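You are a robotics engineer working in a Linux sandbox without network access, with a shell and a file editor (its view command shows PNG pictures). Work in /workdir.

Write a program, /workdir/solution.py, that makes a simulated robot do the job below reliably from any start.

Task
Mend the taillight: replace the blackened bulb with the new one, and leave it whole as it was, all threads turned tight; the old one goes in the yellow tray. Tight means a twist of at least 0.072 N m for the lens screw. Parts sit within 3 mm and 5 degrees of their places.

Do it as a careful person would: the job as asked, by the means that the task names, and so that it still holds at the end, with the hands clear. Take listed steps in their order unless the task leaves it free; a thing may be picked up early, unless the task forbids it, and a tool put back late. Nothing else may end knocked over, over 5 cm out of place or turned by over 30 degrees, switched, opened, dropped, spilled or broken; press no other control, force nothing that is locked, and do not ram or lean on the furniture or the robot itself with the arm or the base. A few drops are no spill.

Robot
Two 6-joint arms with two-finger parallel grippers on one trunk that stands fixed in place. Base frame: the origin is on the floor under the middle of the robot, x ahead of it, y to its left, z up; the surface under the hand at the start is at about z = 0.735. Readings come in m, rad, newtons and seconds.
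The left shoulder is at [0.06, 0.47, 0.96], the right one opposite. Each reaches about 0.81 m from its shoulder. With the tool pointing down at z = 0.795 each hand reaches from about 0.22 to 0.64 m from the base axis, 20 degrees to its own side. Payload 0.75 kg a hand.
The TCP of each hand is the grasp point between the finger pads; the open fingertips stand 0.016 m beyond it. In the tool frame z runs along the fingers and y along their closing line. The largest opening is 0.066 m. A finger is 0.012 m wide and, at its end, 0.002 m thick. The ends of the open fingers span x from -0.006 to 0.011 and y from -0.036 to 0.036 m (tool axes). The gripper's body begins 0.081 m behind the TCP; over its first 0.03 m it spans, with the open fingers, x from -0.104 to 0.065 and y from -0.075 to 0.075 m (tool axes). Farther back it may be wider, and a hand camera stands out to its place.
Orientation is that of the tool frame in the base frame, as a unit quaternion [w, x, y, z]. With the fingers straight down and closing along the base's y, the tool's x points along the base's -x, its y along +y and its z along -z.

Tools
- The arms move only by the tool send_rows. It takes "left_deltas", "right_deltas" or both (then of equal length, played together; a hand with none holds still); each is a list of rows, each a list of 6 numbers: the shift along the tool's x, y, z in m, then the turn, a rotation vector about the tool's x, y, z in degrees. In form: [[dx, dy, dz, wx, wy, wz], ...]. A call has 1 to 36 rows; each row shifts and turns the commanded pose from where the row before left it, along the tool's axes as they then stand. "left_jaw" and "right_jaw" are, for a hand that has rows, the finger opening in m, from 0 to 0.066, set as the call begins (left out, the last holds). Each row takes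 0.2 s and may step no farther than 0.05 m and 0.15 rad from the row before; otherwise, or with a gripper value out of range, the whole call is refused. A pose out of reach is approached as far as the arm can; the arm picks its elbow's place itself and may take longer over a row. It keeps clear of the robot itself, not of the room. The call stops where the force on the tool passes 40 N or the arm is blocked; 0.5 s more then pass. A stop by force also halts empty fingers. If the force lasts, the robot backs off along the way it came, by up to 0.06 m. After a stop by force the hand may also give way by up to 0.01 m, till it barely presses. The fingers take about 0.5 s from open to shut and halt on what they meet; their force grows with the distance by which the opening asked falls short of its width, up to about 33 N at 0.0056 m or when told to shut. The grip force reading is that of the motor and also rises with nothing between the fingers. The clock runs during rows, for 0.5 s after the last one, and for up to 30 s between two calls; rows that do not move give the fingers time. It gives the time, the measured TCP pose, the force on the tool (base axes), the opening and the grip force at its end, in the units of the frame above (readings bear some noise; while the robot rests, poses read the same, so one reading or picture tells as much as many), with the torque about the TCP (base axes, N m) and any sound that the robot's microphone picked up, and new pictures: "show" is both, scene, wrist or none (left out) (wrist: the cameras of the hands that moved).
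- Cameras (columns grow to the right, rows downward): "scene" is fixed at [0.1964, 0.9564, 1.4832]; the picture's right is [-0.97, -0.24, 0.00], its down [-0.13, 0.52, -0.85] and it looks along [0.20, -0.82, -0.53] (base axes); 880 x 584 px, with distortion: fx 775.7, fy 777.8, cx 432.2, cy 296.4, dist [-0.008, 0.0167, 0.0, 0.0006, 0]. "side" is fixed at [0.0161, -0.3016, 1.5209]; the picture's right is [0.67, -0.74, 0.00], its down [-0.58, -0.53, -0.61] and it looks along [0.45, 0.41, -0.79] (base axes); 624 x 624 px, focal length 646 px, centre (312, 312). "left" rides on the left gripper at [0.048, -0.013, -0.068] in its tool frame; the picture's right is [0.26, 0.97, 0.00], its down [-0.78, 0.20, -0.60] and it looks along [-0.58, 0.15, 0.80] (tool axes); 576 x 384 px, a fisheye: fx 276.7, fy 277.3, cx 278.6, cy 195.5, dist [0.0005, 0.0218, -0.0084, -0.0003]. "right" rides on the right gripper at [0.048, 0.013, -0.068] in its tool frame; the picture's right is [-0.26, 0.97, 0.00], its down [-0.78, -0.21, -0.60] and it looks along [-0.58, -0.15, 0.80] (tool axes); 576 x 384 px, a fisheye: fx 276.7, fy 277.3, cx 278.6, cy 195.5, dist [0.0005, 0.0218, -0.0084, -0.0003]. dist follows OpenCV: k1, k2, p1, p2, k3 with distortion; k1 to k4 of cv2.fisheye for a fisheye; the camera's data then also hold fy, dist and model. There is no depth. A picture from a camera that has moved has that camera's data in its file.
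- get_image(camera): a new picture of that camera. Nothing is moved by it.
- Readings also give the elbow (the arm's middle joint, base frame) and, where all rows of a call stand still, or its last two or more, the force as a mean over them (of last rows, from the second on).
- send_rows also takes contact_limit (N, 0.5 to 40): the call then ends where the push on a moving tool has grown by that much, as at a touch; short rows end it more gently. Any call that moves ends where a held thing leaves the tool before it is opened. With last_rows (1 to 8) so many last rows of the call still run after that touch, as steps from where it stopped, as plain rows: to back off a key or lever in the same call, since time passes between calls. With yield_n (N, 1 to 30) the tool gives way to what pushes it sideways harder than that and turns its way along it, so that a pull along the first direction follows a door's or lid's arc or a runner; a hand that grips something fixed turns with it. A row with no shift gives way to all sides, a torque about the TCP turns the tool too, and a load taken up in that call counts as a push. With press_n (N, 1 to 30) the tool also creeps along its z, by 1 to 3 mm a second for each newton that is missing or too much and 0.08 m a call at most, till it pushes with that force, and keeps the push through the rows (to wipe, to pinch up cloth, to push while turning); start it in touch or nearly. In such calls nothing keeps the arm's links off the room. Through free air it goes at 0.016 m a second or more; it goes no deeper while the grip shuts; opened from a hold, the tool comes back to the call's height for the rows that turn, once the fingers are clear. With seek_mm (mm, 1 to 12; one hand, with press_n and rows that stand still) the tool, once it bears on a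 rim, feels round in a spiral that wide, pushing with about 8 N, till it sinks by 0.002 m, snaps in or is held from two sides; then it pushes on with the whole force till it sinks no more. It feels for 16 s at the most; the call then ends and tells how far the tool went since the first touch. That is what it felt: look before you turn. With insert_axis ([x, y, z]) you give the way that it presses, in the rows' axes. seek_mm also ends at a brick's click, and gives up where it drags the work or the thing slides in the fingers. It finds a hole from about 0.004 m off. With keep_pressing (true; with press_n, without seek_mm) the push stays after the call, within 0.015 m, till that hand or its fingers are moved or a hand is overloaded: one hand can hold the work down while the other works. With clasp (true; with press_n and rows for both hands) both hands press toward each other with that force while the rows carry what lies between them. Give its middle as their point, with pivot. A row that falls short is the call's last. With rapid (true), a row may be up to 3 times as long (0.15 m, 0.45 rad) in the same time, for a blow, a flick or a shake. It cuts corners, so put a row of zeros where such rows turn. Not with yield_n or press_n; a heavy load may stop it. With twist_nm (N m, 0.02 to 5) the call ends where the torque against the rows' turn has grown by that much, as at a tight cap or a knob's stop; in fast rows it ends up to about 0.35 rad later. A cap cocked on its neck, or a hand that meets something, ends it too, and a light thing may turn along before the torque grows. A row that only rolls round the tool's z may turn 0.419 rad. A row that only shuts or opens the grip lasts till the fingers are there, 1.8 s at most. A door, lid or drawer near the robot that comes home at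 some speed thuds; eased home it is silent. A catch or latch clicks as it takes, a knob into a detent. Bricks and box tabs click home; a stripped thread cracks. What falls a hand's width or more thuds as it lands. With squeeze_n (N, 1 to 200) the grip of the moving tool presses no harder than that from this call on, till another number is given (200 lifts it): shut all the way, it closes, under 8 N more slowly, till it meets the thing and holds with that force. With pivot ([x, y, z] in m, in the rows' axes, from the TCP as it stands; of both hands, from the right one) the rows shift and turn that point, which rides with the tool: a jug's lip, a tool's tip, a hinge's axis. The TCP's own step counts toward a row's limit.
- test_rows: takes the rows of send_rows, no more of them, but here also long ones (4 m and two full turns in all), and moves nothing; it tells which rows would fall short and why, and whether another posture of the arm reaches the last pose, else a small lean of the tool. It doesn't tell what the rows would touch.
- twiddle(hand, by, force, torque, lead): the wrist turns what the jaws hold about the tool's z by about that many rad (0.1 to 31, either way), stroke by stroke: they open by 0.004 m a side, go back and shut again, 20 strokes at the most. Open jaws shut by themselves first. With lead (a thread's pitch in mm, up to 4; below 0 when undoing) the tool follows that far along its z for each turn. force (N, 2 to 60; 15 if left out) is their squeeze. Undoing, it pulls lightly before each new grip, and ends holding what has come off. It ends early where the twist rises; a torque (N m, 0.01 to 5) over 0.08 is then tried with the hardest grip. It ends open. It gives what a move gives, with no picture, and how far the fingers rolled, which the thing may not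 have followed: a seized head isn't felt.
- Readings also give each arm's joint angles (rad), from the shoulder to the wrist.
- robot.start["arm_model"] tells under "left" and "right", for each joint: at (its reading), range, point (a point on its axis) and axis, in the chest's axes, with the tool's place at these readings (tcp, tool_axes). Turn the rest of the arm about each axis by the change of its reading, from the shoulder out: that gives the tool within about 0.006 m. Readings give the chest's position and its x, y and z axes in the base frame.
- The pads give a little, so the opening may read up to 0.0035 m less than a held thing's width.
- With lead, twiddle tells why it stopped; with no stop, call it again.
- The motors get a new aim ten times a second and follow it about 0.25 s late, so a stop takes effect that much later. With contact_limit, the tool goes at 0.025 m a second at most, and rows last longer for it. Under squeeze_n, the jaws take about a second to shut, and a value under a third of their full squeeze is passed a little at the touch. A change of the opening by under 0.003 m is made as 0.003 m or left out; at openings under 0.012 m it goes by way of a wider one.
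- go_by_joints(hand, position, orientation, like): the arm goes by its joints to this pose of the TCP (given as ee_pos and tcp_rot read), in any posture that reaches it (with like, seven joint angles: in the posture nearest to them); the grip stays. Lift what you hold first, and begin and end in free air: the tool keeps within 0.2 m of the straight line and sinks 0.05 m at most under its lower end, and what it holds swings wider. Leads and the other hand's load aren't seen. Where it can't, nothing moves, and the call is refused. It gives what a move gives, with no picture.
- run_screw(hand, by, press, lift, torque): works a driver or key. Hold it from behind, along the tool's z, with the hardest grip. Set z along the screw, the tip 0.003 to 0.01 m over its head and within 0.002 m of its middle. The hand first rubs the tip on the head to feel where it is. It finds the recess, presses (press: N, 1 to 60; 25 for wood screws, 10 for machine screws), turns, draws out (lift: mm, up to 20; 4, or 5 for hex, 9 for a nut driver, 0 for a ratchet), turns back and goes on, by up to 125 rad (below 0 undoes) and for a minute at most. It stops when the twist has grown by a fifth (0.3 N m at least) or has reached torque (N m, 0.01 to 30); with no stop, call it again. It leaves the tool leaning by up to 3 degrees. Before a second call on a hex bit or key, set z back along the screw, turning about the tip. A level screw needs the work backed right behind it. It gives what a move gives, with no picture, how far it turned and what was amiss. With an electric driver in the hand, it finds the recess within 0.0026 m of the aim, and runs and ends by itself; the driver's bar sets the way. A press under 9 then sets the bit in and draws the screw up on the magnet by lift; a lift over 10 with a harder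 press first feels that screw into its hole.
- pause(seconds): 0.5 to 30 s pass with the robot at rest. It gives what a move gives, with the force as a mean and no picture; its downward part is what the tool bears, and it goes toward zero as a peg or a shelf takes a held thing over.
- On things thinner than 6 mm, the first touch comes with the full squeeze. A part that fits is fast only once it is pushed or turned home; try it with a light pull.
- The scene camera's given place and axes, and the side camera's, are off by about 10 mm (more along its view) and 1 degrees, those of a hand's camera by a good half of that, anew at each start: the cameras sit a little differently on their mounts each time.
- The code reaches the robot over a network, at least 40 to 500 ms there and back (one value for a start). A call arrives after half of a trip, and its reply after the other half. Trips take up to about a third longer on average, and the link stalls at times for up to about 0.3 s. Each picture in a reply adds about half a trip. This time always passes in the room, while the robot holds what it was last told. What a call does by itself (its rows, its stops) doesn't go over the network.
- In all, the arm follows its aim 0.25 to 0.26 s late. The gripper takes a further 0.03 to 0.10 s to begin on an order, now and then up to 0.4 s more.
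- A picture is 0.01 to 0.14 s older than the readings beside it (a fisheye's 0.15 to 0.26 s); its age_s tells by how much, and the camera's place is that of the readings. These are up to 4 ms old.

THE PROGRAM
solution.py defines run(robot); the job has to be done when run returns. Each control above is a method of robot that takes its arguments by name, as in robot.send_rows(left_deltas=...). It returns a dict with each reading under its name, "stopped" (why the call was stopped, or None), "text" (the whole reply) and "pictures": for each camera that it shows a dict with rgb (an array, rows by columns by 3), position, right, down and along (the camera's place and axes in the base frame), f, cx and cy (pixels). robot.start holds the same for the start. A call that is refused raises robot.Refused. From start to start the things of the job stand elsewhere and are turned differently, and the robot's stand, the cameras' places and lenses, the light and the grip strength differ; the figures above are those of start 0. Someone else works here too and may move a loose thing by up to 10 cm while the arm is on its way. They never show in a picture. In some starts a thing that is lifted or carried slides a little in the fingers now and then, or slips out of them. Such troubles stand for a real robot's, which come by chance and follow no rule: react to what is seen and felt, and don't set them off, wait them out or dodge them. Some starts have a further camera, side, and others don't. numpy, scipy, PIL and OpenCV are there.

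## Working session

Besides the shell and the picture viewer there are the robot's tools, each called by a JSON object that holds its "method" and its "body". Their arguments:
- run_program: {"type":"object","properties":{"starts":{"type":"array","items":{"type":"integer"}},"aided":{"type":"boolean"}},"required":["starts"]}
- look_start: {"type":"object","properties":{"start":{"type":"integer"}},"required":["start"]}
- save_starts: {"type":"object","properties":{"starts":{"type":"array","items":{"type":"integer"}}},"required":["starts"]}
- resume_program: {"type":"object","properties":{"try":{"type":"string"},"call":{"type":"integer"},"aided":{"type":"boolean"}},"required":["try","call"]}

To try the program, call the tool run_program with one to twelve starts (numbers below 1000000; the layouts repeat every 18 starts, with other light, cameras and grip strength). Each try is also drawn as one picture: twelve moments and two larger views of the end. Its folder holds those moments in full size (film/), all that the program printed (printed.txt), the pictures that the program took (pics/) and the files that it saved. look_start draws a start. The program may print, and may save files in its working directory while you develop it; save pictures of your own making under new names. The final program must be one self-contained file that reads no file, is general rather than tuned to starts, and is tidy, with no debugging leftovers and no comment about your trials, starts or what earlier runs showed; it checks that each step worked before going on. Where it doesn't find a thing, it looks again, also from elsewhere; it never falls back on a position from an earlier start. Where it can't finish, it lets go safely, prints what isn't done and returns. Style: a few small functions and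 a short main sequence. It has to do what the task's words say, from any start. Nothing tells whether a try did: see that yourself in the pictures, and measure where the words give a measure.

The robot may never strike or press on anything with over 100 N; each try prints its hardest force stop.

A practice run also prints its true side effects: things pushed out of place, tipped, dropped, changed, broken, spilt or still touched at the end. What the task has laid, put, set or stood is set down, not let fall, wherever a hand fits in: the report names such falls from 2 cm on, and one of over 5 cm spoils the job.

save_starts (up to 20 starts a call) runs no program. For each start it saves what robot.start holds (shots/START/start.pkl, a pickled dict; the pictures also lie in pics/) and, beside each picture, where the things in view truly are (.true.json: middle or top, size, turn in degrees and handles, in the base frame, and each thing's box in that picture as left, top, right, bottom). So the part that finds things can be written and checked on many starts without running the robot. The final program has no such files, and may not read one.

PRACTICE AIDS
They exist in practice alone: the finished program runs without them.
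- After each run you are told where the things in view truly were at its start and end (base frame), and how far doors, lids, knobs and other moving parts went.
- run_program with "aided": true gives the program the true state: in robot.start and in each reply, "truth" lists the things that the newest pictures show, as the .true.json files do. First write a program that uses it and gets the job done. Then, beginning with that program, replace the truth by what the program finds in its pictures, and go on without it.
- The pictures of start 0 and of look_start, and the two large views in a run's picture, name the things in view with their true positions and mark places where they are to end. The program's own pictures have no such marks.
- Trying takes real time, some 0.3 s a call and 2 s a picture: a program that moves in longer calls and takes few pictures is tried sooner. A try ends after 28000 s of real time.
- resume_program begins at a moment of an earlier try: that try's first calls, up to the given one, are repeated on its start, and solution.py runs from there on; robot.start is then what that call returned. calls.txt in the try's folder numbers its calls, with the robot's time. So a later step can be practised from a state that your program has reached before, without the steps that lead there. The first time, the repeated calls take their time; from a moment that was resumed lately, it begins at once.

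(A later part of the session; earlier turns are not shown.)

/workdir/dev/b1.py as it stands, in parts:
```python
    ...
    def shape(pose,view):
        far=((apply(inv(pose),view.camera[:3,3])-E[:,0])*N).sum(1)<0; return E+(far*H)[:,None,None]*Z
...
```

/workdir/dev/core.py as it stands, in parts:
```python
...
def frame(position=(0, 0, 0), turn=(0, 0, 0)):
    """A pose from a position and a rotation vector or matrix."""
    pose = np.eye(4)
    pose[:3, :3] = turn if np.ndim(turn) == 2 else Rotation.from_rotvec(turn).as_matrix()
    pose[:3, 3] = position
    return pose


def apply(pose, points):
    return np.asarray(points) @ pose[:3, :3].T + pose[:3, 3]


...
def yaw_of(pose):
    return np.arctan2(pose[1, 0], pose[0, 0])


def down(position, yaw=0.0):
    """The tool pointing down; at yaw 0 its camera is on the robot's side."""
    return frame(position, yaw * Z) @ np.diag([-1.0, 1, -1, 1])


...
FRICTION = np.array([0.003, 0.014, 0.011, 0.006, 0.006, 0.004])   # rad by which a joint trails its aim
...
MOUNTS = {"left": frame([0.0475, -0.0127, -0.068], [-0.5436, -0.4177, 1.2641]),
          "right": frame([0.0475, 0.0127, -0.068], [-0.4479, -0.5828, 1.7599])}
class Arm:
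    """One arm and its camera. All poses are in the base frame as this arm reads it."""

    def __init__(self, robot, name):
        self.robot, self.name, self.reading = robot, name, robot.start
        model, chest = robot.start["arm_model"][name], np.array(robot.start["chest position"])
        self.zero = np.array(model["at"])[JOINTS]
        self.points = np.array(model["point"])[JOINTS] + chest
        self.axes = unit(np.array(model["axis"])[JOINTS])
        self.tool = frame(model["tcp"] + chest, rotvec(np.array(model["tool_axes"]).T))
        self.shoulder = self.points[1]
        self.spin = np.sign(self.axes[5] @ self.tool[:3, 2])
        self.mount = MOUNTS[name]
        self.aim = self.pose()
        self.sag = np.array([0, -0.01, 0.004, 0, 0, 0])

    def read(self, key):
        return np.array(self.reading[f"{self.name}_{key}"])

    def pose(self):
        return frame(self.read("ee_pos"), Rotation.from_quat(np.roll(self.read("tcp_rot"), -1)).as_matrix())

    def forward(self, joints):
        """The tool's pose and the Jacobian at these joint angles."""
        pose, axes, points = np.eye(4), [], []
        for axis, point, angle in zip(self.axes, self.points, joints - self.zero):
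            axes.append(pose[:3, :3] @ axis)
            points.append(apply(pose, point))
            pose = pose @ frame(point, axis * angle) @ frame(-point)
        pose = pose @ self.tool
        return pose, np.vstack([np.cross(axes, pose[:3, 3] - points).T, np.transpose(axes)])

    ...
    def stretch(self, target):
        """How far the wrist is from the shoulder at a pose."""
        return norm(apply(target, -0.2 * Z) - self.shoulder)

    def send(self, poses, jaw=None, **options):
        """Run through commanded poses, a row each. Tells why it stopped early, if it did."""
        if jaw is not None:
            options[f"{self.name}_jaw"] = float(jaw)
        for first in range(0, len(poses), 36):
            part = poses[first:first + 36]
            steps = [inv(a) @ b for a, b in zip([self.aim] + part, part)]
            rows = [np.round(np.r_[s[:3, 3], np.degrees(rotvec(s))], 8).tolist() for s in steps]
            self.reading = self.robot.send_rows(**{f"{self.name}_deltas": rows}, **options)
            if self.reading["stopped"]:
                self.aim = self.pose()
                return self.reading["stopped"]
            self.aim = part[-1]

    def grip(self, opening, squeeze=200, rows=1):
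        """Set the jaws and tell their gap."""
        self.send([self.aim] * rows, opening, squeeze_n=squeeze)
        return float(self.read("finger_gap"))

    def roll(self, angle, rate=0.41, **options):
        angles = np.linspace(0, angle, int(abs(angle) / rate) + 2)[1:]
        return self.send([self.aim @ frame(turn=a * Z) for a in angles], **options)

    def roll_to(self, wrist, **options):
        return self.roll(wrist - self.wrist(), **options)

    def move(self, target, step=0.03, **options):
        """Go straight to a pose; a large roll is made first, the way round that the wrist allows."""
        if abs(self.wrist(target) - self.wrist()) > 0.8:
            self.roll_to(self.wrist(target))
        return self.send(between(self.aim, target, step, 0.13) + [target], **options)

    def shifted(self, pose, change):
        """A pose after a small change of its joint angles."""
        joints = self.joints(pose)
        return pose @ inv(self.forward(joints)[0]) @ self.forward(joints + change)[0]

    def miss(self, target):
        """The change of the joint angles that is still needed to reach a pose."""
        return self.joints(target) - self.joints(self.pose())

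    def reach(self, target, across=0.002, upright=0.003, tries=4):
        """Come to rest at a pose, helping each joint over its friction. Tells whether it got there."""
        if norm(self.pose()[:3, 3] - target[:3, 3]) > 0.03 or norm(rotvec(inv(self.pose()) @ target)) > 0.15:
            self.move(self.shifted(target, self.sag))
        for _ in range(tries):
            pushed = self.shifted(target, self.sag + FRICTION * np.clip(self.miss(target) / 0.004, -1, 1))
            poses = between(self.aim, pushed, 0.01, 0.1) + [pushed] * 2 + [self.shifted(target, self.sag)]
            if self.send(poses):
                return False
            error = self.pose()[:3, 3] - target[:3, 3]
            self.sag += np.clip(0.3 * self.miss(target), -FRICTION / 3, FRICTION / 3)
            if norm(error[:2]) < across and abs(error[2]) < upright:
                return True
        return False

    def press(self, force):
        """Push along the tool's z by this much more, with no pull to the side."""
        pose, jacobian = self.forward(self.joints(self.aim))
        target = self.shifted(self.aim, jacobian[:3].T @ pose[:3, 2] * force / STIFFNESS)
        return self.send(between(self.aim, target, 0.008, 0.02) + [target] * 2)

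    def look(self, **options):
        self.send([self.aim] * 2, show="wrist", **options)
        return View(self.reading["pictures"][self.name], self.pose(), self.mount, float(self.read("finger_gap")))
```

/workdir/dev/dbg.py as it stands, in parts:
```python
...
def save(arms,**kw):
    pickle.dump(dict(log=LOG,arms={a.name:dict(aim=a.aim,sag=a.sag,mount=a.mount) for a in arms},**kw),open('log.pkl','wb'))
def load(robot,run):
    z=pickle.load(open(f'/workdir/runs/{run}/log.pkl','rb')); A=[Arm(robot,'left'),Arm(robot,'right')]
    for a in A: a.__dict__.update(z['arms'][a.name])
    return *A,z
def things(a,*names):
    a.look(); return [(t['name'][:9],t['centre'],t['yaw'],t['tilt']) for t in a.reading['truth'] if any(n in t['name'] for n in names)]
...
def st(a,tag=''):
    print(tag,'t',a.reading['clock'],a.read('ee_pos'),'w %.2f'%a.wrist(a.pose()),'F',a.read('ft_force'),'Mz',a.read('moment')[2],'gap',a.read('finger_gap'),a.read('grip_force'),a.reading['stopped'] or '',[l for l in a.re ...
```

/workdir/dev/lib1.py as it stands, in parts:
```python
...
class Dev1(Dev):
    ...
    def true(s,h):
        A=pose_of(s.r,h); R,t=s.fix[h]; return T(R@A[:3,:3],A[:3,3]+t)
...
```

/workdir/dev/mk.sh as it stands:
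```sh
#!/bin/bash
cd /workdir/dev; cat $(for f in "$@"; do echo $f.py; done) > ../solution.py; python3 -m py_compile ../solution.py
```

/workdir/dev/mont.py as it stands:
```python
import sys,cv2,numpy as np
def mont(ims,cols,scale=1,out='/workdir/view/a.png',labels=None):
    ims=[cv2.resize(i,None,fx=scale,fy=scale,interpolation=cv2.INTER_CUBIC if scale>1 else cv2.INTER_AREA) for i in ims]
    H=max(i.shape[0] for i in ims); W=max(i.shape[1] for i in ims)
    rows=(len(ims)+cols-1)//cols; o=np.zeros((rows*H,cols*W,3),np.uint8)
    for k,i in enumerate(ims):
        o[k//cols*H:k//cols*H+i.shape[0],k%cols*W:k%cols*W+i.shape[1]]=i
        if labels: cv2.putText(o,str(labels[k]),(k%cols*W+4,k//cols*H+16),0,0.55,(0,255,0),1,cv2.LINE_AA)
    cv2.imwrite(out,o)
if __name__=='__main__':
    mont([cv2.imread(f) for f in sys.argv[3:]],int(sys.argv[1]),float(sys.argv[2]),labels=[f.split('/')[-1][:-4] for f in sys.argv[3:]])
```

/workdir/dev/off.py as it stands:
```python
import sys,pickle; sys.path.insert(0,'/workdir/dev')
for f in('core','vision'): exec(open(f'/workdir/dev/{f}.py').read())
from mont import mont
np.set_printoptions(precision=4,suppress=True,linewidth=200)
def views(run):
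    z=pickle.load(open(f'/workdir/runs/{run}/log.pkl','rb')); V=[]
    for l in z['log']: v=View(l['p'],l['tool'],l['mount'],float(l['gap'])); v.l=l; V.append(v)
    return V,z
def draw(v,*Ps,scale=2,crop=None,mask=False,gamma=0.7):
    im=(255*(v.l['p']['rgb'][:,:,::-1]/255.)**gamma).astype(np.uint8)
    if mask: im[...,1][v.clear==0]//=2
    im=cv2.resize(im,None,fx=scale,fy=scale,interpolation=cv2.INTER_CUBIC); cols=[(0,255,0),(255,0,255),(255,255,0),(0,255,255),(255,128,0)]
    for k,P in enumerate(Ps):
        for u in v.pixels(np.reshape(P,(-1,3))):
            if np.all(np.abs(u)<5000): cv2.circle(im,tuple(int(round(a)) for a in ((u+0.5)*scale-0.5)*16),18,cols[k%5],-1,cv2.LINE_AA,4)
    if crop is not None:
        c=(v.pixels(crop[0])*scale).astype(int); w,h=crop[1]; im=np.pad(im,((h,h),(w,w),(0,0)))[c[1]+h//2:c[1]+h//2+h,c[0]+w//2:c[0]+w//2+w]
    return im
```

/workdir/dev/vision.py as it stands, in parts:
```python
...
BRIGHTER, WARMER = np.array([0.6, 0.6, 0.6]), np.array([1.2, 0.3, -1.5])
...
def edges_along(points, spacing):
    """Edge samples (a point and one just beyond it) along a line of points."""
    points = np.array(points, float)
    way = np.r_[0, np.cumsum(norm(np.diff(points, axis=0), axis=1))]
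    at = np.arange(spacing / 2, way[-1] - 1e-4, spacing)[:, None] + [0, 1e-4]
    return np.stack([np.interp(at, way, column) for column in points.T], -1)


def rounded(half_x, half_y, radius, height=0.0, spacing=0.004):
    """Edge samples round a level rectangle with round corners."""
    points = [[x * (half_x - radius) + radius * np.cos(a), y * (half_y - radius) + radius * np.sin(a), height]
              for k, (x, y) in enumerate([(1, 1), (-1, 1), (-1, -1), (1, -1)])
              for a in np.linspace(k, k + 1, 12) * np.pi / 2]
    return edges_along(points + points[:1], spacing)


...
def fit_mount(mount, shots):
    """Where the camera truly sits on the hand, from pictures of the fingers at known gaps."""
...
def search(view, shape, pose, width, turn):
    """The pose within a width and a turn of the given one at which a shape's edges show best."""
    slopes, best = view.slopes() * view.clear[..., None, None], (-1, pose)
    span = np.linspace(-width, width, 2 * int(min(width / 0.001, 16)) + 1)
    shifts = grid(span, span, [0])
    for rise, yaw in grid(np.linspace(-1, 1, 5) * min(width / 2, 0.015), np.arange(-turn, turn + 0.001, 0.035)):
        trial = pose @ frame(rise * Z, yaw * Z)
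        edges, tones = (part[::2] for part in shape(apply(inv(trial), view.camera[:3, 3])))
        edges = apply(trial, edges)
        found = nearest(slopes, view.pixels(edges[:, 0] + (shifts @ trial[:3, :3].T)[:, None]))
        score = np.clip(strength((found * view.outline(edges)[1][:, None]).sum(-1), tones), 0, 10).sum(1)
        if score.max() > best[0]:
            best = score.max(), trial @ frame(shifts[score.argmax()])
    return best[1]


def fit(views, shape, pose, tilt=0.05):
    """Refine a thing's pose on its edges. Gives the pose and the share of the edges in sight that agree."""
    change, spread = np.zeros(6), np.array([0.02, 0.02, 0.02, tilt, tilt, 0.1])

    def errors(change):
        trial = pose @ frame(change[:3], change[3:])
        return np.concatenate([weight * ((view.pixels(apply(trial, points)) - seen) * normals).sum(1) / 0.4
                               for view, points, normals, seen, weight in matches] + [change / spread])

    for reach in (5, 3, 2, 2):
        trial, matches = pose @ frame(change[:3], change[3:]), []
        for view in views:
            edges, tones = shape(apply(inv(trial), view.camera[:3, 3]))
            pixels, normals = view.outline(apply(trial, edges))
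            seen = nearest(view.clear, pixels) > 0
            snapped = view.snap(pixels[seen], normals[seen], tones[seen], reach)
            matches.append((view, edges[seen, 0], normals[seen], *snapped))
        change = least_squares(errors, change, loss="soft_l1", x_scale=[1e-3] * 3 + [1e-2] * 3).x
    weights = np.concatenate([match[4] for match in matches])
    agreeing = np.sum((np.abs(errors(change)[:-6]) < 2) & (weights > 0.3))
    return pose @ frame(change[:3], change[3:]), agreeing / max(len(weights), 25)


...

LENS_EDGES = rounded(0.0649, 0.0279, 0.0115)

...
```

```bash
cd /workdir/dev; python3 - <<'E'
s=open('vision.py').read()
s=s.replace('''        edges, tones = (part[::2] for part in shape(apply(inv(trial), view.camera[:3, 3])))
        edges = apply(trial, edges)
''','''        edges, tones = apply(trial, shape[0][::2]), shape[1][::2]
''')
s=s.replace('''            edges, tones = shape(apply(inv(trial), view.camera[:3, 3]))
''','')
s=s.replace('''def fit(views, shape, pose, tilt=0.05):''','''def fit(views, shape, pose, tilt=0.02, rise=0.004):''')
s=s.replace('''    change, spread = np.zeros(6), np.array([0.02, 0.02, 0.02, tilt, tilt, 0.1])
''','''    (edges, tones), change, spread = shape, np.zeros(6), np.array([0.02, 0.02, rise, tilt, tilt, 0.1]) / 3
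''')
s=s[:s.index('LENS_EDGES =')]+'''def ellipse(middle, half_x, half_y):
    angles = np.linspace(0, 2 * np.pi, 61)[:, None]
    return edges_along(middle + half_x * np.cos(angles) * X + half_y * np.sin(angles) * Y, min(0.004, 0.6 * half_y))


def shape_of(*parts):
    """Edge samples and their tones, from (edges, tone) pairs."""
    return np.vstack([edges for edges, _ in parts]), np.vstack([[tone] * len(edges) for edges, tone in parts])


# The taillight's frame has its origin in the middle of the seated lens's top, x along it and the tab on -y.
SCREWS = (-0.046, 0.046)
PLATE, TAB = rounded(0.071, 0.0335, 0.017, -0.0382), rounded(0.0346, 0.0467, 0.0068, -0.0474)
LENS = shape_of((rounded(0.0649, 0.0279, 0.0115), 0 * X))
BODY = shape_of((PLATE[(PLATE[:, 0, 1] > -0.032) | (np.abs(PLATE[:, 0, 0]) > 0.039)], WARMER),
                (TAB[TAB[:, 0, 1] < -0.036], WARMER), (ellipse(-0.0351 * Z, 0.035, 0.023), -BRIGHTER),
                *[(ellipse([x, 0, -0.0075], 0.0024, 0.0024), BRIGHTER) for x in SCREWS])
'''
open('vision.py','w').write(s)
s=open('core.py').read()
s=s.replace('''        self.mount = MOUNTS[name]
        self.aim = self.pose()
''','''        self.mount, self.lean, self.rise = MOUNTS[name], np.eye(3), 0.0
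        self.aim = self.pose()
''')
s=s.replace('''    def pose(self):
        return frame(self.read("ee_pos"), Rotation.from_quat(np.roll(self.read("tcp_rot"), -1)).as_matrix())
''','''    def corrected(self, pose):
        return frame(pose[:3, 3] + self.rise * Z, self.lean @ pose[:3, :3])

    def raw(self, pose):
        return frame(pose[:3, 3] - self.rise * Z, self.lean.T @ pose[:3, :3])

    def pose(self):
        turn = Rotation.from_quat(np.roll(self.read("tcp_rot"), -1)).as_matrix()
        return self.corrected(frame(self.read("ee_pos"), turn))

    def level(self, thing, height):
        """Correct the readings so that a thing just seen lies level at its height. Gives its new pose."""
        aim, hand, fix = self.raw(self.aim), self.pose()[:3, 3], frame(turn=np.cross(thing[:3, 2], Z))
        thing = frame(hand) @ fix @ frame(-hand) @ thing
        self.lean, self.rise = fix[:3, :3] @ self.lean, self.rise + height - thing[2, 3]
        self.aim = self.corrected(aim)
        return frame([*thing[:2, 3], height], yaw_of(thing) * Z)
''')
s=s.replace('''        return pose, np.vstack([np.cross(axes''','''        return self.corrected(pose), np.vstack([np.cross(axes''')
s=s.replace('''steps = [inv(a) @ b for a, b in zip([self.aim] + part, part)]''','''steps = [inv(self.raw(a)) @ self.raw(b) for a, b in zip([self.aim] + part, part)]''')
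s=s.replace('''All poses are in the base frame as this arm reads it.''','''Poses are in the base frame as this arm reads it, corrected for lean and height.''')
open('core.py','w').write(s)
s=open('dbg.py').read()
s=s.replace("mount=a.mount) for","mount=a.mount,lean=a.lean,rise=a.rise) for")
open('dbg.py','w').write(s)
E
cat > h.py <<'E'
def over(thing,offset,yaw=0):
    return thing@down(offset,yaw-yaw_of(thing))
def calibrate(a,where):
    a.move(down(where)); shots=[]
    for gap in(0.066,0.03):
        a.grip(gap,rows=2); shots.append((a.look(),float(a.read('finger_gap'))))
    a.mount,q=fit_mount(MOUNTS[a.name],shots); print('cal',q,(a.mount[:3,3]-MOUNTS[a.name][:3,3])*1e3)
def track(a,S,W,w,rough=False):
    v=a.look(); W,q=fit([v],S,search(v,S,W,w,0.105 if w>0.01 else 0.035),*((0.3,0.05) if rough else ())); t=np.degrees(W[:2,2]); z=W[2,3]; W=a.level(W,0.795); print('track',round(q,2),W[:2,3],'%.1f'%np.degrees(yaw_of(W)),t,'%.4f'%z); return W
E
cat > t4.py <<'E'
def run(robot):
    L,R,z=load(robot,'024_start6'); a=L
    B=pickle.load(open('/workdir/dev/body.pkl','rb'))[-1]@frame(0.0464*Z); B=a.level(B,0.795); a.roll_to(0.5)
    a.reach(over(B,[0,0,0.05],yaw_of(a.aim)+np.pi)); B=track(a,BODY,B,0.006); yaw=yaw_of(a.aim)+np.pi
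    a.reach(over(B,[0,0,0.02],yaw)); B=track(a,BODY,B,0.006); a.grip(0.036); a.roll_to(2.8); yaw=yaw_of(a.aim)+np.pi
    print(a.reach(over(B,[0,0,0],yaw)@frame([-0.002,0,0.005]),0.001,0.002,6)); st(a); a.look()
    print(a.grip(0,8,5)); st(a); print(things(a,'black','body'))
    for i in range(7): a.roll(-0.8,0.2); st(a); print(things(a,'black','body'))
    save([L,R],B=B)
E
./mk.sh core vision dbg h t4
```

```text
(no output)
```

{"method": "resume_program", "body": {"try": "024_start6", "call": 261, "aided": true}}

```text
start 6: the program ran to its end; ended at 602 s after 37 calls; force stops 0; side effects: tail body is still touched; tail lens is still touched; picture: runs/025_start6/film.png
truly, at the start (base frame, m): taillight body middle [0.351, -0.014, 0.767], turned -103.0 degrees; red tail lens middle [0.358, -0.015, 0.773], turned -103.0 degrees; new bulb middle [0.322, -0.201, 0.754], turned -106.0 degrees; lens screw middle [0.368, 0.029, 0.787], turned -103.0 degrees; lens screw middle [0.347, -0.06, 0.787], turned -103.0 degrees; yellow tray top [0.379, 0.145, 0.749], turned -85.0 degrees; orange cross screwdriver middle [0.26, -0.208, 0.76], turned -85.0 degrees; taillight parts board middle [0.337, -0.06, 0.746], turned -85.0 degrees; yellow tray middle [0.379, 0.145, 0.76], turned -85.0 degrees; taillight leaflet middle [0.669, -0.072, 0.868], turned -107.0 degrees
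truly, at the end (base frame, m): taillight body middle [0.327, -0.002, 0.767], turned -103.0 degrees; red tail lens middle [0.436, -0.211, 0.872], turned -87.0 degrees; new bulb middle [0.322, -0.2, 0.754], turned -106.0 degrees; lens screw middle [0.434, -0.165, 0.887], turned -155.0 degrees; lens screw middle [0.438, -0.257, 0.884], turned -124.0 degrees; blackened bulb middle [0.334, -0.004, 0.773], turned -103.0 degrees; yellow tray top [0.379, 0.145, 0.749], turned -85.0 degrees; taillight parts board middle [0.337, -0.06, 0.746], turned -85.0 degrees; yellow tray middle [0.379, 0.145, 0.76], turned -85.0 degrees; orange cross screwdriver middle [0.26, -0.208, 0.76], turned -85.0 degrees; taillight leaflet middle [0.669, -0.072, 0.868], turned -107.0 degrees; yellow plug middle [0.559, -0.529, 0.741], turned -90.0 degrees; yellow patch lead middle [0.464, -0.565, 0.737]; yellow plug middle [0.559, -0.601, 0.741], turned -90.0 degrees
track 0.83 [ 0.3769 -0.0008] -84.7 [-0.0112  0.3078] 0.7946
track 0.76 [ 0.377  -0.0009] -84.7 [-0.0781 -0.1487] 0.7958
False
 t 571.2 [0.3699 0.0081 0.7768] w 2.80 F [0.  1.7 1.7] Mz -0.01 gap 0.0359 0.0  
0.0
 t 576.5 [0.3702 0.0079 0.7764] w 2.80 F [ 2.8 -3.2  0.9] Mz 0.0 gap 0.0 26.1  
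[('taillight', [0.334, 0.0, 0.767], -102.0, 0)]
 t 579.8 [0.3703 0.0084 0.7755] w 2.01 F [ 5.  -5.5  2.1] Mz -0.04 gap 0.0 26.1  
[('taillight', [0.332, 0.0, 0.767], -102.0, 0)]
 t 583.2 [0.3701 0.0092 0.7756] w 1.20 F [ 1.2 -2.5  0.4] Mz -0.01 gap 0.0 26.2  
[('taillight', [0.329, -0.001, 0.767], -103.0, 0), ('blackened', [0.335, -0.003, 0.773], -103.0, 0)]
 t 586.6 [0.37   0.009  0.7754] w 0.41 F [-3.1  4.8  1.2] Mz -0.03 gap 0.0 25.6  
[('taillight', [0.329, -0.001, 0.767], -103.0, 0), ('blackened', [0.335, -0.003, 0.773], -103.0, 0)]
 t 590.0 [0.3703 0.0089 0.7759] w -0.39 F [ 3.9 -5.8 -0.4] Mz -0.02 gap 0.0 25.6  
[('taillight', [0.328, -0.002, 0.767], -103.0, 0), ('blackened', [0.334, -0.003, 0.773], -103.0, 0)]
 t 593.3 [0.3698 0.0092 0.7755] w -1.19 F [ 3.1 -5.5  0.1] Mz -0.02 gap 0.0 25.3  
[('taillight', [0.328, -0.002, 0.767], -103.0, 0), ('blackened', [0.334, -0.003, 0.773], -103.0, 0)]
 t 596.9 [0.3698 0.0091 0.7768] w -1.99 F [0.  1.1 1.9] Mz -0.01 gap 0.0 26.1  
[('taillight', [0.327, -0.002, 0.767], -103.0, 0), ('blackened', [0.334, -0.004, 0.773], -103.0, 0)]
 t 600.2 [0.3699 0.0088 0.7762] w -2.79 F [ 3.  -3.7  0.9] Mz -0.02 gap 0.0 26.0  
[('taillight', [0.327, -0.002, 0.767], -103.0, 0), ('blackened', [0.334, -0.004, 0.773], -103.0, 0)]
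```

```bash
cd /workdir; tail -38 runs/025_start6/calls.txt | cut -c1-200 | head -24; cd dev; python3 - <<'E'
from off import *
V,z=views('025_start6')
mont([draw(v,apply(z['B'],BODY[0][:,0]),scale=1) for v in V[:4]],2,1)
for v in V[:4]: print(v.tool[:3,3],v.tool[:3,2])
E
```

```text
261 535.9 s send_rows
262 538.5 s send_rows
263 539.8 s send_rows
264 541.5 s send_rows
265 543.2 s send_rows
266 544.9 s send_rows
267 546.6 s send_rows
268 547.9 s send_rows
269 550.5 s send_rows
270 552.3 s send_rows
271 554.0 s send_rows
272 555.7 s send_rows
273 557.0 s send_rows
274 558.5 s send_rows
275 560.6 s send_rows
276 562.7 s send_rows
277 564.4 s send_rows
278 566.1 s send_rows
279 567.8 s send_rows
280 569.5 s send_rows
281 571.2 s send_rows
282 572.5 s send_rows
283 576.5 s send_rows
284 577.8 s send_rows
[0.3698 0.0091 0.8301] [-0.0186  0.0221 -0.9996]
[0.3698 0.0091 0.7942] [-0.0246  0.0358 -0.9991]
[0.3699 0.0081 0.7758] [-0.0156  0.0236 -0.9996]
[0.3702 0.0079 0.7754] [-0.0161  0.0219 -0.9996]
```

View /workdir/view/a.png

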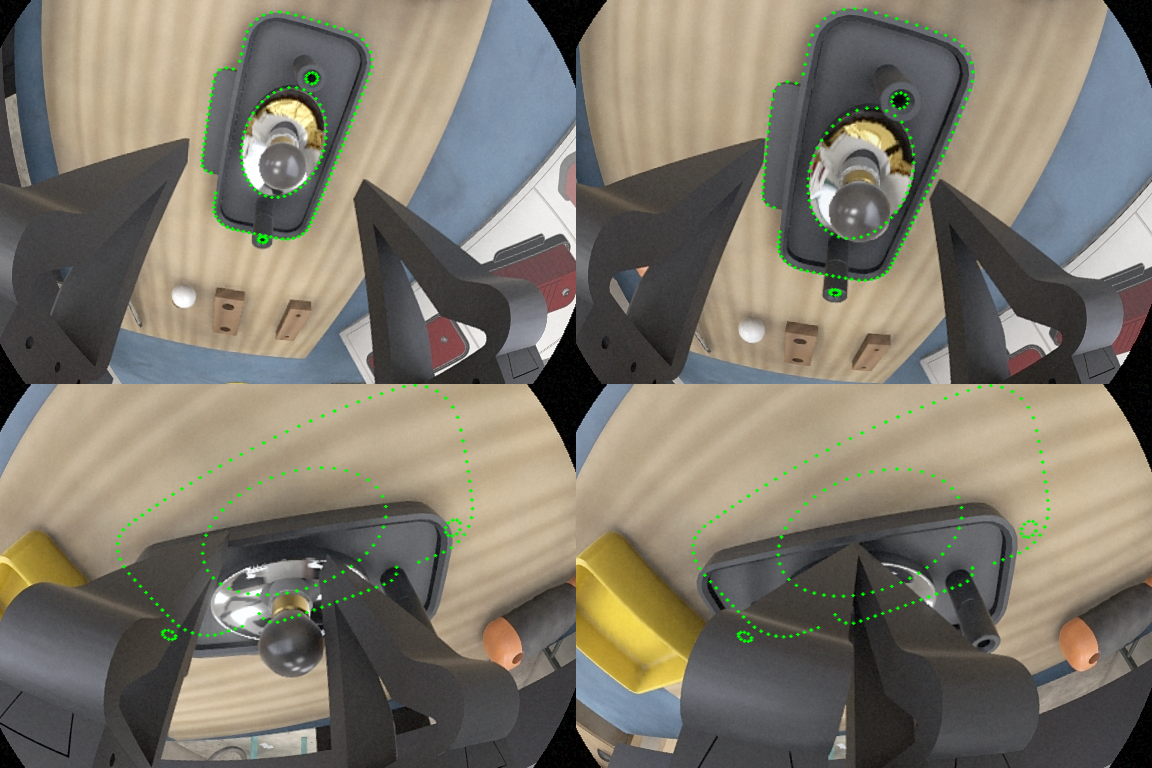

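```bash
cd /workdir/dev; python3 - <<'E'
from off import *
V,z=views('024_start6'); B=z['B']; print(apply(B,[0,0,0.12]),apply(B,[0,0,0.06]),apply(B,[0,0,0.025]))
for v in V[16:]: print(v.l['h'],v.tool[:3,3],v.tool[:3,2])
print(z['arms']['left'])
V,z=views('025_start6');print(z['arms']['left'])
V,z=views('023_start6');print(z['arms']['left'])
E
```

```text
[ 0.3742 -0.0098  0.9123] [ 0.3696 -0.0054  0.8527] [ 0.3669 -0.0028  0.8179]
left [0.3738 0.001  0.9026] [-0.0781  0.0876 -0.9931]
left [0.3644 0.0037 0.8506] [-0.0753  0.0772 -0.9942]
left [0.3645 0.0036 0.8507] [-0.0754  0.0752 -0.9943]
left [0.3644 0.0035 0.8508] [-0.0743  0.074  -0.9945]
left [0.3644 0.0034 0.8524] [-0.0767  0.0759 -0.9942]
left [0.3646 0.0031 0.8523] [-0.078   0.0748 -0.9941]
left [0.3645 0.0037 0.8506] [-0.076   0.076  -0.9942]
left [0.3619 0.0064 0.8112] [-0.0808  0.0829 -0.9933]
left [0.3611 0.0072 0.81  ] [-0.0831  0.0841 -0.993 ]
left [0.3613 0.0072 0.81  ] [-0.0835  0.0851 -0.9929]
left [0.362  0.0052 0.8134] [-0.08    0.079  -0.9937]
left [0.3619 0.0052 0.8132] [-0.0809  0.0808 -0.9934]
{'aim': array([[-0.5303, -0.8432, -0.088 ,  0.3637],
       [-0.8475,  0.5244,  0.0816, -0.0042],
       [-0.0227,  0.1179, -0.9928,  0.8109],
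       [ 0.    ,  0.    ,  0.    ,  1.    ]]), 'sag': array([ 0.0046,  0.0268, -0.0228,  0.0045,  0.0125,  0.0064]), 'mount': array([[ 0.255 , -0.7784, -0.5737,  0.0543],
       [ 0.9669,  0.2038,  0.1533, -0.0127],
       [-0.0024, -0.5938,  0.8046, -0.0703],
       [ 0.    ,  0.    ,  0.    ,  1.    ]])}
{'aim': array([[ 0.2552, -0.9666, -0.0223,  0.3725],
       [-0.9665, -0.2556,  0.0218, -0.0012],
       [-0.0267,  0.016 , -0.9995,  0.7747],
       [ 0.    ,  0.    ,  0.    ,  1.    ]]), 'sag': array([ 0.0033,  0.063 , -0.0741,  0.0067,  0.0405,  0.0057]), 'mount': array([[ 0.255 , -0.7784, -0.5737,  0.0543],
       [ 0.9669,  0.2038,  0.1533, -0.0127],
       [-0.0024, -0.5938,  0.8046, -0.0703],
       [ 0.    ,  0.    ,  0.    ,  1.    ]]), 'lean': array([[ 0.9979,  0.0024, -0.0646],
       [ 0.0023,  0.9974,  0.0719],
       [ 0.0646, -0.0719,  0.9953]]), 'rise': np.float64(-0.0009450845263027086)}
{'aim': array([[-1.  ,  0.  ,  0.  ,  0.25],
       [ 0.  ,  1.  ,  0.  ,  0.35],
       [ 0.  ,  0.  , -1.  ,  1.  ],
       [ 0.  ,  0.  ,  0.  ,  1.  ]]), 'sag': array([ 0.0021, -0.0106,  0.0066,  0.0015, -0.0035, -0.0003]), 'mount': array([[ 0.255 , -0.7784, -0.5737,  0.0543],
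       [ 0.9669,  0.2038,  0.1533, -0.0127],
       [-0.0024, -0.5938,  0.8046, -0.0703],
       [ 0.    ,  0.    ,  0.    ,  1.    ]])}
```

```bash
cd /workdir/dev
cat > plan.py <<'E'
import json,glob,cv2,numpy as np
from mont import mont
def things(s):
    T={}
    for f in sorted(glob.glob(f'/workdir/shots/{s}/pics/*.true.json')):
        for t in json.load(open(f))['things']:
            if 'centre' in t: T[t['name']+(str(t['centre']) if 'plug' in t['name'] or 'lead' in t['name'] else '')]=t
    return T
if __name__=='__main__':
  I=[]
  for s in range(18):
    im=np.full((250,400,3),255,np.uint8); px=lambda p:np.int32(np.c_[(0.45-np.array(p)[...,1].ravel())*450,(0.66-np.array(p)[...,0].ravel())*450])
    for n,t in things(s).items():
        if 'size' not in t or 'yaw' not in t: continue
        a=np.radians(t['yaw']); R=np.array([[np.cos(a),-np.sin(a)],[np.sin(a),np.cos(a)]]); h=np.array(t['size'][:2])/2
        if 'new bulb' in n: h=np.array([.014,.014])
        c={'red':(0,0,255),'yel':(0,200,200),'new':(255,0,0),'ora':(0,128,255)}.get(n[:3],(90,90,90))
        cv2.polylines(im,[px(t['centre'][:2]+(h*[[1,1],[1,-1],[-1,-1],[-1,1]])@R.T)],True,c,1)
    cv2.circle(im,tuple(px([0.06,0.47])[0].tolist()),int(0.54*450),(0,160,0)); cv2.circle(im,tuple(px([0.06,-0.47])[0].tolist()),int(0.54*450),(200,0,200)); cv2.circle(im,tuple(px([0.06,-0.47])[0].tolist()),int(0.68*450),(255,180,255))
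    I.append(im)
  mont(I,4,1,labels=list(range(18)))
E
python3 plan.py
```

```text
(no output)
```

View /workdir/view/a.png

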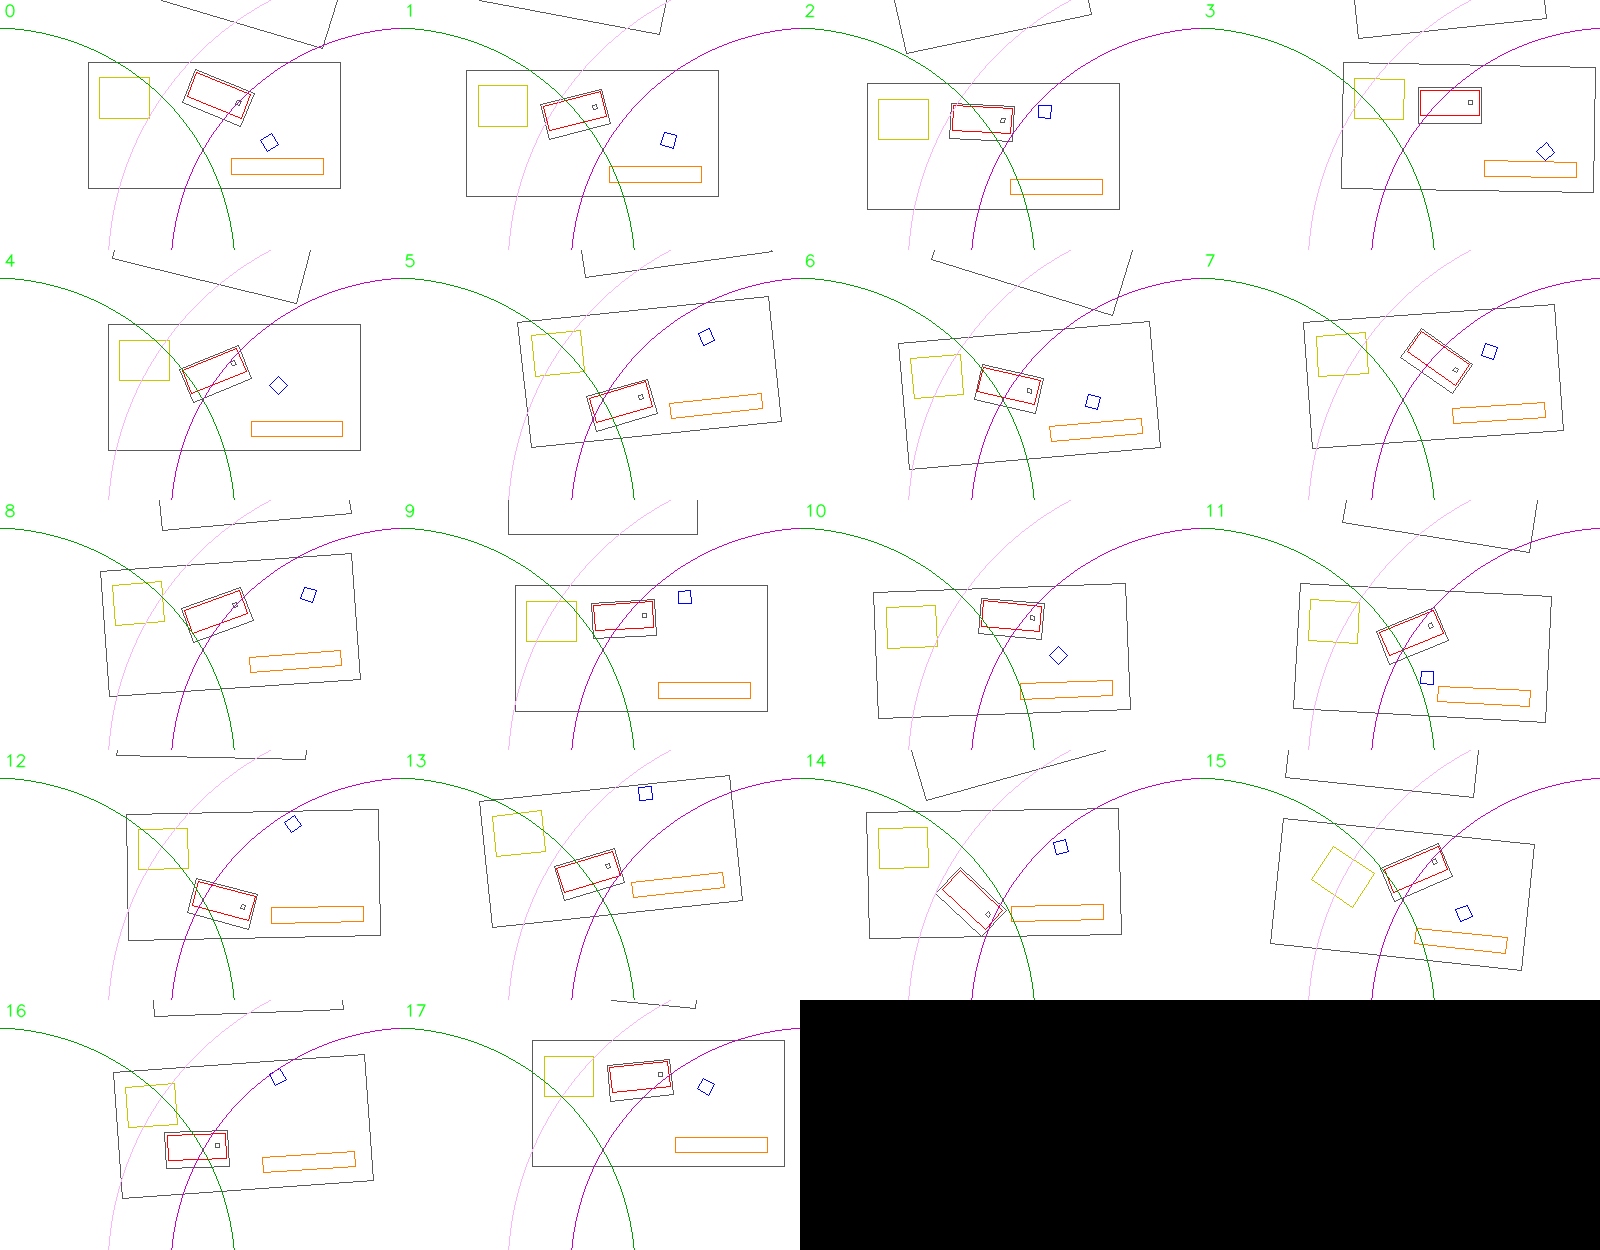

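```bash
cd /workdir/dev; python3 - <<'E'
s=open('core.py').read()
s=s.replace("return norm(apply(target, -0.2 * Z) - self.shoulder)","return norm(apply(self.raw(target), -0.2 * Z) - self.shoulder)")
open('core.py','w').write(s)
E
cat > t4.py <<'E'
def run(robot):
    L,R,z=load(robot,'025_start6'); a=L; a.sag=np.array([0,-0.01,0.004,0,0,0]); B=z['B']; B[:2,3]=[0.342,0.013]; B[:3,:3]=frame(turn=-1.76*Z)[:3,:3]
    a.move(frame([-0.01,0.01,0.07])@a.aim); a.grip(0.066); a.roll_to(0.5); yaw=yaw_of(a.aim)+np.pi
    a.reach(over(B,[0,0,0.05],yaw)); B=track(a,BODY,B,0.02)
    a.reach(over(B,[0,0,0.02],yaw)); B=track(a,BODY,B,0.006); a.grip(0.036); a.roll_to(2.8); yaw=yaw_of(a.aim)+np.pi
    T=over(B,[0,0,-0.014],yaw)@frame([-0.002,0,-0.009]); print(a.stretch(T),a.reach(T,0.001,0.002,6),a.sag,T[:3,3]); st(a); a.look()
    print(a.grip(0,8,5)); st(a); print(things(a,'black','body'))
    for i in range(7): a.roll(-0.8,0.2); st(a); print(things(a,'black','body'))
    save([L,R],B=B)
E
./mk.sh core vision dbg h t4; tail -1 ../runs/025_start6/calls.txt
```

```text
298 601.5 s send_rows
```

{"method": "resume_program", "body": {"try": "025_start6", "call": 298, "aided": true}}

```text
start 6: the program ran to its end; ended at 671 s after 39 calls; force stops 0; side effects: tail lens is still touched; tail blown is still touched; picture: runs/026_start6/film.png
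truly, at the start (base frame, m): taillight body middle [0.351, -0.014, 0.767], turned -103.0 degrees; red tail lens middle [0.358, -0.015, 0.773], turned -103.0 degrees; new bulb middle [0.322, -0.201, 0.754], turned -106.0 degrees; lens screw middle [0.368, 0.029, 0.787], turned -103.0 degrees; lens screw middle [0.347, -0.06, 0.787], turned -103.0 degrees; yellow tray top [0.379, 0.145, 0.749], turned -85.0 degrees; orange cross screwdriver middle [0.26, -0.208, 0.76], turned -85.0 degrees; taillight parts board middle [0.337, -0.06, 0.746], turned -85.0 degrees; yellow tray middle [0.379, 0.145, 0.76], turned -85.0 degrees; taillight leaflet middle [0.669, -0.072, 0.868], turned -107.0 degrees
truly, at the end (base frame, m): taillight body middle [0.324, 0.002, 0.768], turned -143.0 degrees; red tail lens middle [0.436, -0.211, 0.872], turned -87.0 degrees; new bulb middle [0.322, -0.2, 0.754], turned -106.0 degrees; lens screw middle [0.434, -0.165, 0.887], turned -155.0 degrees; lens screw middle [0.438, -0.257, 0.884], turned -123.0 degrees; blackened bulb middle [0.328, -0.004, 0.773], turned -143.0 degrees; yellow tray top [0.378, 0.145, 0.749], turned -86.0 degrees; taillight parts board middle [0.337, -0.06, 0.746], turned -85.0 degrees; yellow tray middle [0.378, 0.145, 0.76], turned -86.0 degrees; orange cross screwdriver middle [0.26, -0.208, 0.76], turned -85.0 degrees; taillight leaflet middle [0.669, -0.072, 0.868], turned -107.0 degrees; yellow plug middle [0.559, -0.529, 0.741], turned -90.0 degrees; yellow patch lead middle [0.464, -0.565, 0.737]; yellow plug middle [0.559, -0.601, 0.741], turned -90.0 degrees
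track 0.84 [0.3413 0.0159] -100.3 [-0.1516  0.0206] 0.7937
track 0.78 [0.3416 0.0157] -100.2 [-0.0628 -0.1023] 0.7958
0.5522707537080687 False [ 0.0042  0.0391 -0.0473  0.006   0.028   0.0049] [0.34   0.0169 0.79  ]
 t 641.3 [0.3355 0.0246 0.78  ] w 2.80 F [ 2.9 -6.4 -0.4] Mz -0.01 gap 0.0359 0.0  
0.0189
 t 645.9 [0.3347 0.0249 0.7789] w 2.80 F [ 1.5 -1.7 -0.4] Mz -0.04 gap 0.0189 8.2  
[('taillight', [0.328, 0.001, 0.767], -103.0, 0), ('blackened', [0.334, 0.0, 0.773], -103.0, 0)]
 t 649.2 [0.3342 0.0251 0.7795] w 2.01 F [-0.2 -0.9  0.6] Mz -0.05 gap 0.0189 8.0  
[('taillight', [0.331, 0.004, 0.768], -58.0, 0), ('blackened', [0.336, 0.008, 0.773], -58.0, 0)]
 t 652.6 [0.3347 0.0252 0.7793] w 1.20 F [-1.6  2.3 -0.3] Mz -0.02 gap 0.0189 8.0  
[('taillight', [0.332, 0.009, 0.768], -11.0, 1), ('blackened', [0.333, 0.015, 0.774], -11.0, 1)]
 t 656.0 [0.3343 0.0258 0.7794] w 0.40 F [-3.8  6.5  0.1] Mz 0.03 gap 0.0189 8.1  
[('taillight', [0.329, 0.012, 0.768], 35.0, 1), ('blackened', [0.325, 0.018, 0.774], 35.0, 1)]
 t 659.4 [0.3344 0.0251 0.7798] w -0.39 F [-0.7  1.2  0.5] Mz -0.01 gap 0.0189 8.0  
[('taillight', [0.324, 0.012, 0.768], 80.0, 1), ('blackened', [0.318, 0.013, 0.774], 80.0, 1)]
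 t 662.7 [0.3347 0.0244 0.7796] w -1.19 F [-1.8  2.3  0.6] Mz -0.03 gap 0.0189 7.6  
[('taillight', [0.321, 0.009, 0.768], 125.0, 1), ('blackened', [0.316, 0.005, 0.774], 126.0, 1)]
 t 666.1 [0.3344 0.0255 0.7799] w -2.00 F [-3.2  4.2 -0.4] Mz -0.02 gap 0.0189 7.9  
[('taillight', [0.321, 0.005, 0.768], 172.0, 1), ('blackened', [0.32, -0.001, 0.774], 172.0, 1)]
 t 669.5 [0.3344 0.0247 0.7791] w -2.79 F [-0.6 -0.2  0.4] Mz -0.08 gap 0.0189 7.9  
[('taillight', [0.324, 0.002, 0.768], -143.0, 1), ('blackened', [0.328, -0.004, 0.773], -143.0, 1)]
```

```bash
cd /workdir/dev; python3 - <<'E'
s=open('core.py').read()
a=s.index('            error = self.pose()[:3, 3] - target[:3, 3]\n'); b=s.index('    def press(')
s=s[:a]+'''            error, miss = self.pose()[:3, 3] - target[:3, 3], self.miss(target)
            if norm(error) > 0.008:
                self.aim = self.shifted(self.pose(), self.sag)
            else:
                self.sag += 0.35 * miss / max(1, np.abs(miss / FRICTION).max() / 2)
            if norm(error[:2]) < across and abs(error[2]) < upright:
                return True
        return False

'''+s[b:]
open('core.py','w').write(s)
E
cat > t4.py <<'E'
def run(robot):
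    L,R,z=load(robot,'025_start6'); a=L; a.sag=np.array([0,-0.01,0.004,0,0,0]); B=z['B']; B[:2,3]=[0.342,0.013]; B[:3,:3]=frame(turn=-1.76*Z)[:3,:3]
    a.move(frame([-0.01,0.01,0.07])@a.aim); a.grip(0.066); a.roll_to(0.5); yaw=yaw_of(a.aim)+np.pi
    print(a.reach(over(B,[0,0,0.05],yaw))); B=track(a,BODY,B,0.02)
    print(a.reach(over(B,[0,0,0.02],yaw))); B=track(a,BODY,B,0.006); a.grip(0.036); a.roll_to(2.8); yaw=yaw_of(a.aim)+np.pi
    T=over(B,[0,0,-0.014],yaw)@frame([-0.002,0,-0.009]); print(a.stretch(T),a.reach(T,0.001,0.002,6),a.sag,T[:3,3]); st(a); a.look()
    print(a.grip(0,15,5)); st(a); c=a.aim; a.press(7); st(a); print(things(a,'black','body'))
    for i in range(4): a.roll(-0.4,0.1); st(a); print(things(a,'black','body'))
    a.move(c@frame(turn=-1.6*Z))
    for i in range(2): a.roll(-2,0.3); st(a); print(things(a,'black','body'))
    save([L,R],B=B)
E
./mk.sh core vision dbg h t4
```

```text
(no output)
```

{"method": "resume_program", "body": {"try": "025_start6", "call": 298, "aided": true}}

```text
start 6: the program ran to its end; ended at 656 s after 30 calls; force stops 0; side effects: tail lens is still touched; tail blown is still touched; picture: runs/027_start6/film.png
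truly, at the start (base frame, m): taillight body middle [0.351, -0.014, 0.767], turned -103.0 degrees; red tail lens middle [0.358, -0.015, 0.773], turned -103.0 degrees; new bulb middle [0.322, -0.201, 0.754], turned -106.0 degrees; lens screw middle [0.368, 0.029, 0.787], turned -103.0 degrees; lens screw middle [0.347, -0.06, 0.787], turned -103.0 degrees; yellow tray top [0.379, 0.145, 0.749], turned -85.0 degrees; orange cross screwdriver middle [0.26, -0.208, 0.76], turned -85.0 degrees; taillight parts board middle [0.337, -0.06, 0.746], turned -85.0 degrees; yellow tray middle [0.379, 0.145, 0.76], turned -85.0 degrees; taillight leaflet middle [0.669, -0.072, 0.868], turned -107.0 degrees
truly, at the end (base frame, m): taillight body middle [0.336, 0.002, 0.768], turned 139.0 degrees; red tail lens middle [0.436, -0.211, 0.872], turned -87.0 degrees; new bulb middle [0.322, -0.201, 0.754], turned -106.0 degrees; lens screw middle [0.434, -0.165, 0.887], turned -155.0 degrees; lens screw middle [0.438, -0.257, 0.884], turned -123.0 degrees; blackened bulb middle [0.332, -0.003, 0.773], turned -154.0 degrees; yellow tray top [0.379, 0.145, 0.749], turned -85.0 degrees; taillight parts board middle [0.337, -0.06, 0.746], turned -85.0 degrees; yellow tray middle [0.379, 0.145, 0.76], turned -85.0 degrees; orange cross screwdriver middle [0.26, -0.208, 0.76], turned -85.0 degrees; taillight leaflet middle [0.669, -0.072, 0.868], turned -107.0 degrees; yellow plug middle [0.559, -0.529, 0.741], turned -90.0 degrees; yellow patch lead middle [0.464, -0.565, 0.737]; yellow plug middle [0.559, -0.601, 0.741], turned -90.0 degrees
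True
track 0.83 [0.3415 0.0152] -100.3 [-0.0107 -0.0068] 0.7933
True
track 0.73 [0.3414 0.015 ] -100.4 [0.042  0.0414] 0.7960
0.5528215422565413 True [ 0.0008 -0.0083  0.0054  0.0019  0.0007  0.0024] [0.3398 0.0163 0.79  ]
 t 626.1 [0.3404 0.0163 0.7904] w 2.80 F [-1.   1.4 -1.6] Mz 0.01 gap 0.0359 0.1  
0.0221
 t 630.4 [0.3405 0.0161 0.7909] w 2.80 F [-0.7  0.5 -0.2] Mz -0.04 gap 0.0221 16.1  
 t 632.3 [0.3409 0.0167 0.791 ] w 2.80 F [-2.4  2.3 11.6] Mz -0.01 gap 0.0221 15.5  
[('taillight', [0.327, -0.001, 0.767], -103.0, 0), ('blackened', [0.334, -0.003, 0.773], -103.0, 0)]
 t 635.7 [0.3408 0.0162 0.7905] w 2.41 F [ 3.4 -3.8 13.2] Mz -0.04 gap 0.0221 16.3  
[('taillight', [0.327, -0.002, 0.767], -99.0, 0), ('blackened', [0.334, -0.003, 0.773], -83.0, 0)]
 t 639.1 [0.3406 0.0158 0.7902] w 2.01 F [-0.9  1.7  8.2] Mz -0.03 gap 0.0224 16.6  
[('taillight', [0.327, -0.002, 0.767], -95.0, 0), ('blackened', [0.333, -0.003, 0.773], -63.0, 0)]
 t 642.5 [0.34   0.0162 0.7896] w 1.61 F [ 2.  -2.8  7.9] Mz 0.0 gap 0.0224 17.5  
[('taillight', [0.326, -0.002, 0.767], -92.0, 0), ('blackened', [0.333, -0.002, 0.773], -42.0, 0)]
 t 645.8 [0.3398 0.0162 0.7891] w 1.21 F [ 2.  -5.3 10.2] Mz -0.03 gap 0.0224 17.2  
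[('taillight', [0.326, -0.001, 0.767], -90.0, 0), ('blackened', [0.332, -0.001, 0.773], -23.0, 0)]
 t 650.9 [0.3395 0.0163 0.7893] w -0.79 F [ 4.1 -5.4  0.4] Mz -0.07 gap 0.0224 17.3  
[('taillight', [0.333, -0.008, 0.767], 24.0, 1), ('blackened', [0.33, -0.002, 0.773], 91.0, 1)]
 t 654.6 [0.3394 0.0163 0.7897] w -2.80 F [ 3.6 -3.9  0.1] Mz 0.02 gap 0.0224 17.7  
[('taillight', [0.336, 0.002, 0.768], 139.0, 0), ('blackened', [0.332, -0.003, 0.773], -154.0, 0)]
```

```bash
cd /workdir/dev; cat > t4.py <<'E'
def run(robot):
    L,R,z=load(robot,'025_start6'); a=L; a.sag=np.array([0,-0.01,0.004,0,0,0]); B=z['B']; B[:2,3]=[0.342,0.013]; B[:3,:3]=frame(turn=-1.76*Z)[:3,:3]
    a.move(frame([-0.01,0.01,0.07])@a.aim); a.grip(0.066); a.roll_to(0.5); yaw=yaw_of(a.aim)+np.pi
    print(a.reach(over(B,[0,0,0.05],yaw))); B=track(a,BODY,B,0.02)
    print(a.reach(over(B,[0,0,0.02],yaw))); B=track(a,BODY,B,0.006); a.grip(0.034); a.roll_to(2.8); yaw=yaw_of(a.aim)+np.pi
    T=over(B,[0,0,-0.014],yaw)@frame([0,0,-0.006]); print(a.reach(T,0.001,0.002,6)); st(a); a.look()
    for i in range(7):
        print(a.grip(0,15,3)); c=a.aim; a.press(8); st(a); a.roll(-5.6); st(a); a.move(c@frame(turn=-5.6*Z)); a.grip(0.032); a.roll_to(2.8); print(things(a,'black','body'))
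    save([L,R],B=B)
E
./mk.sh core vision dbg h t4
```

```text
(no output)
```

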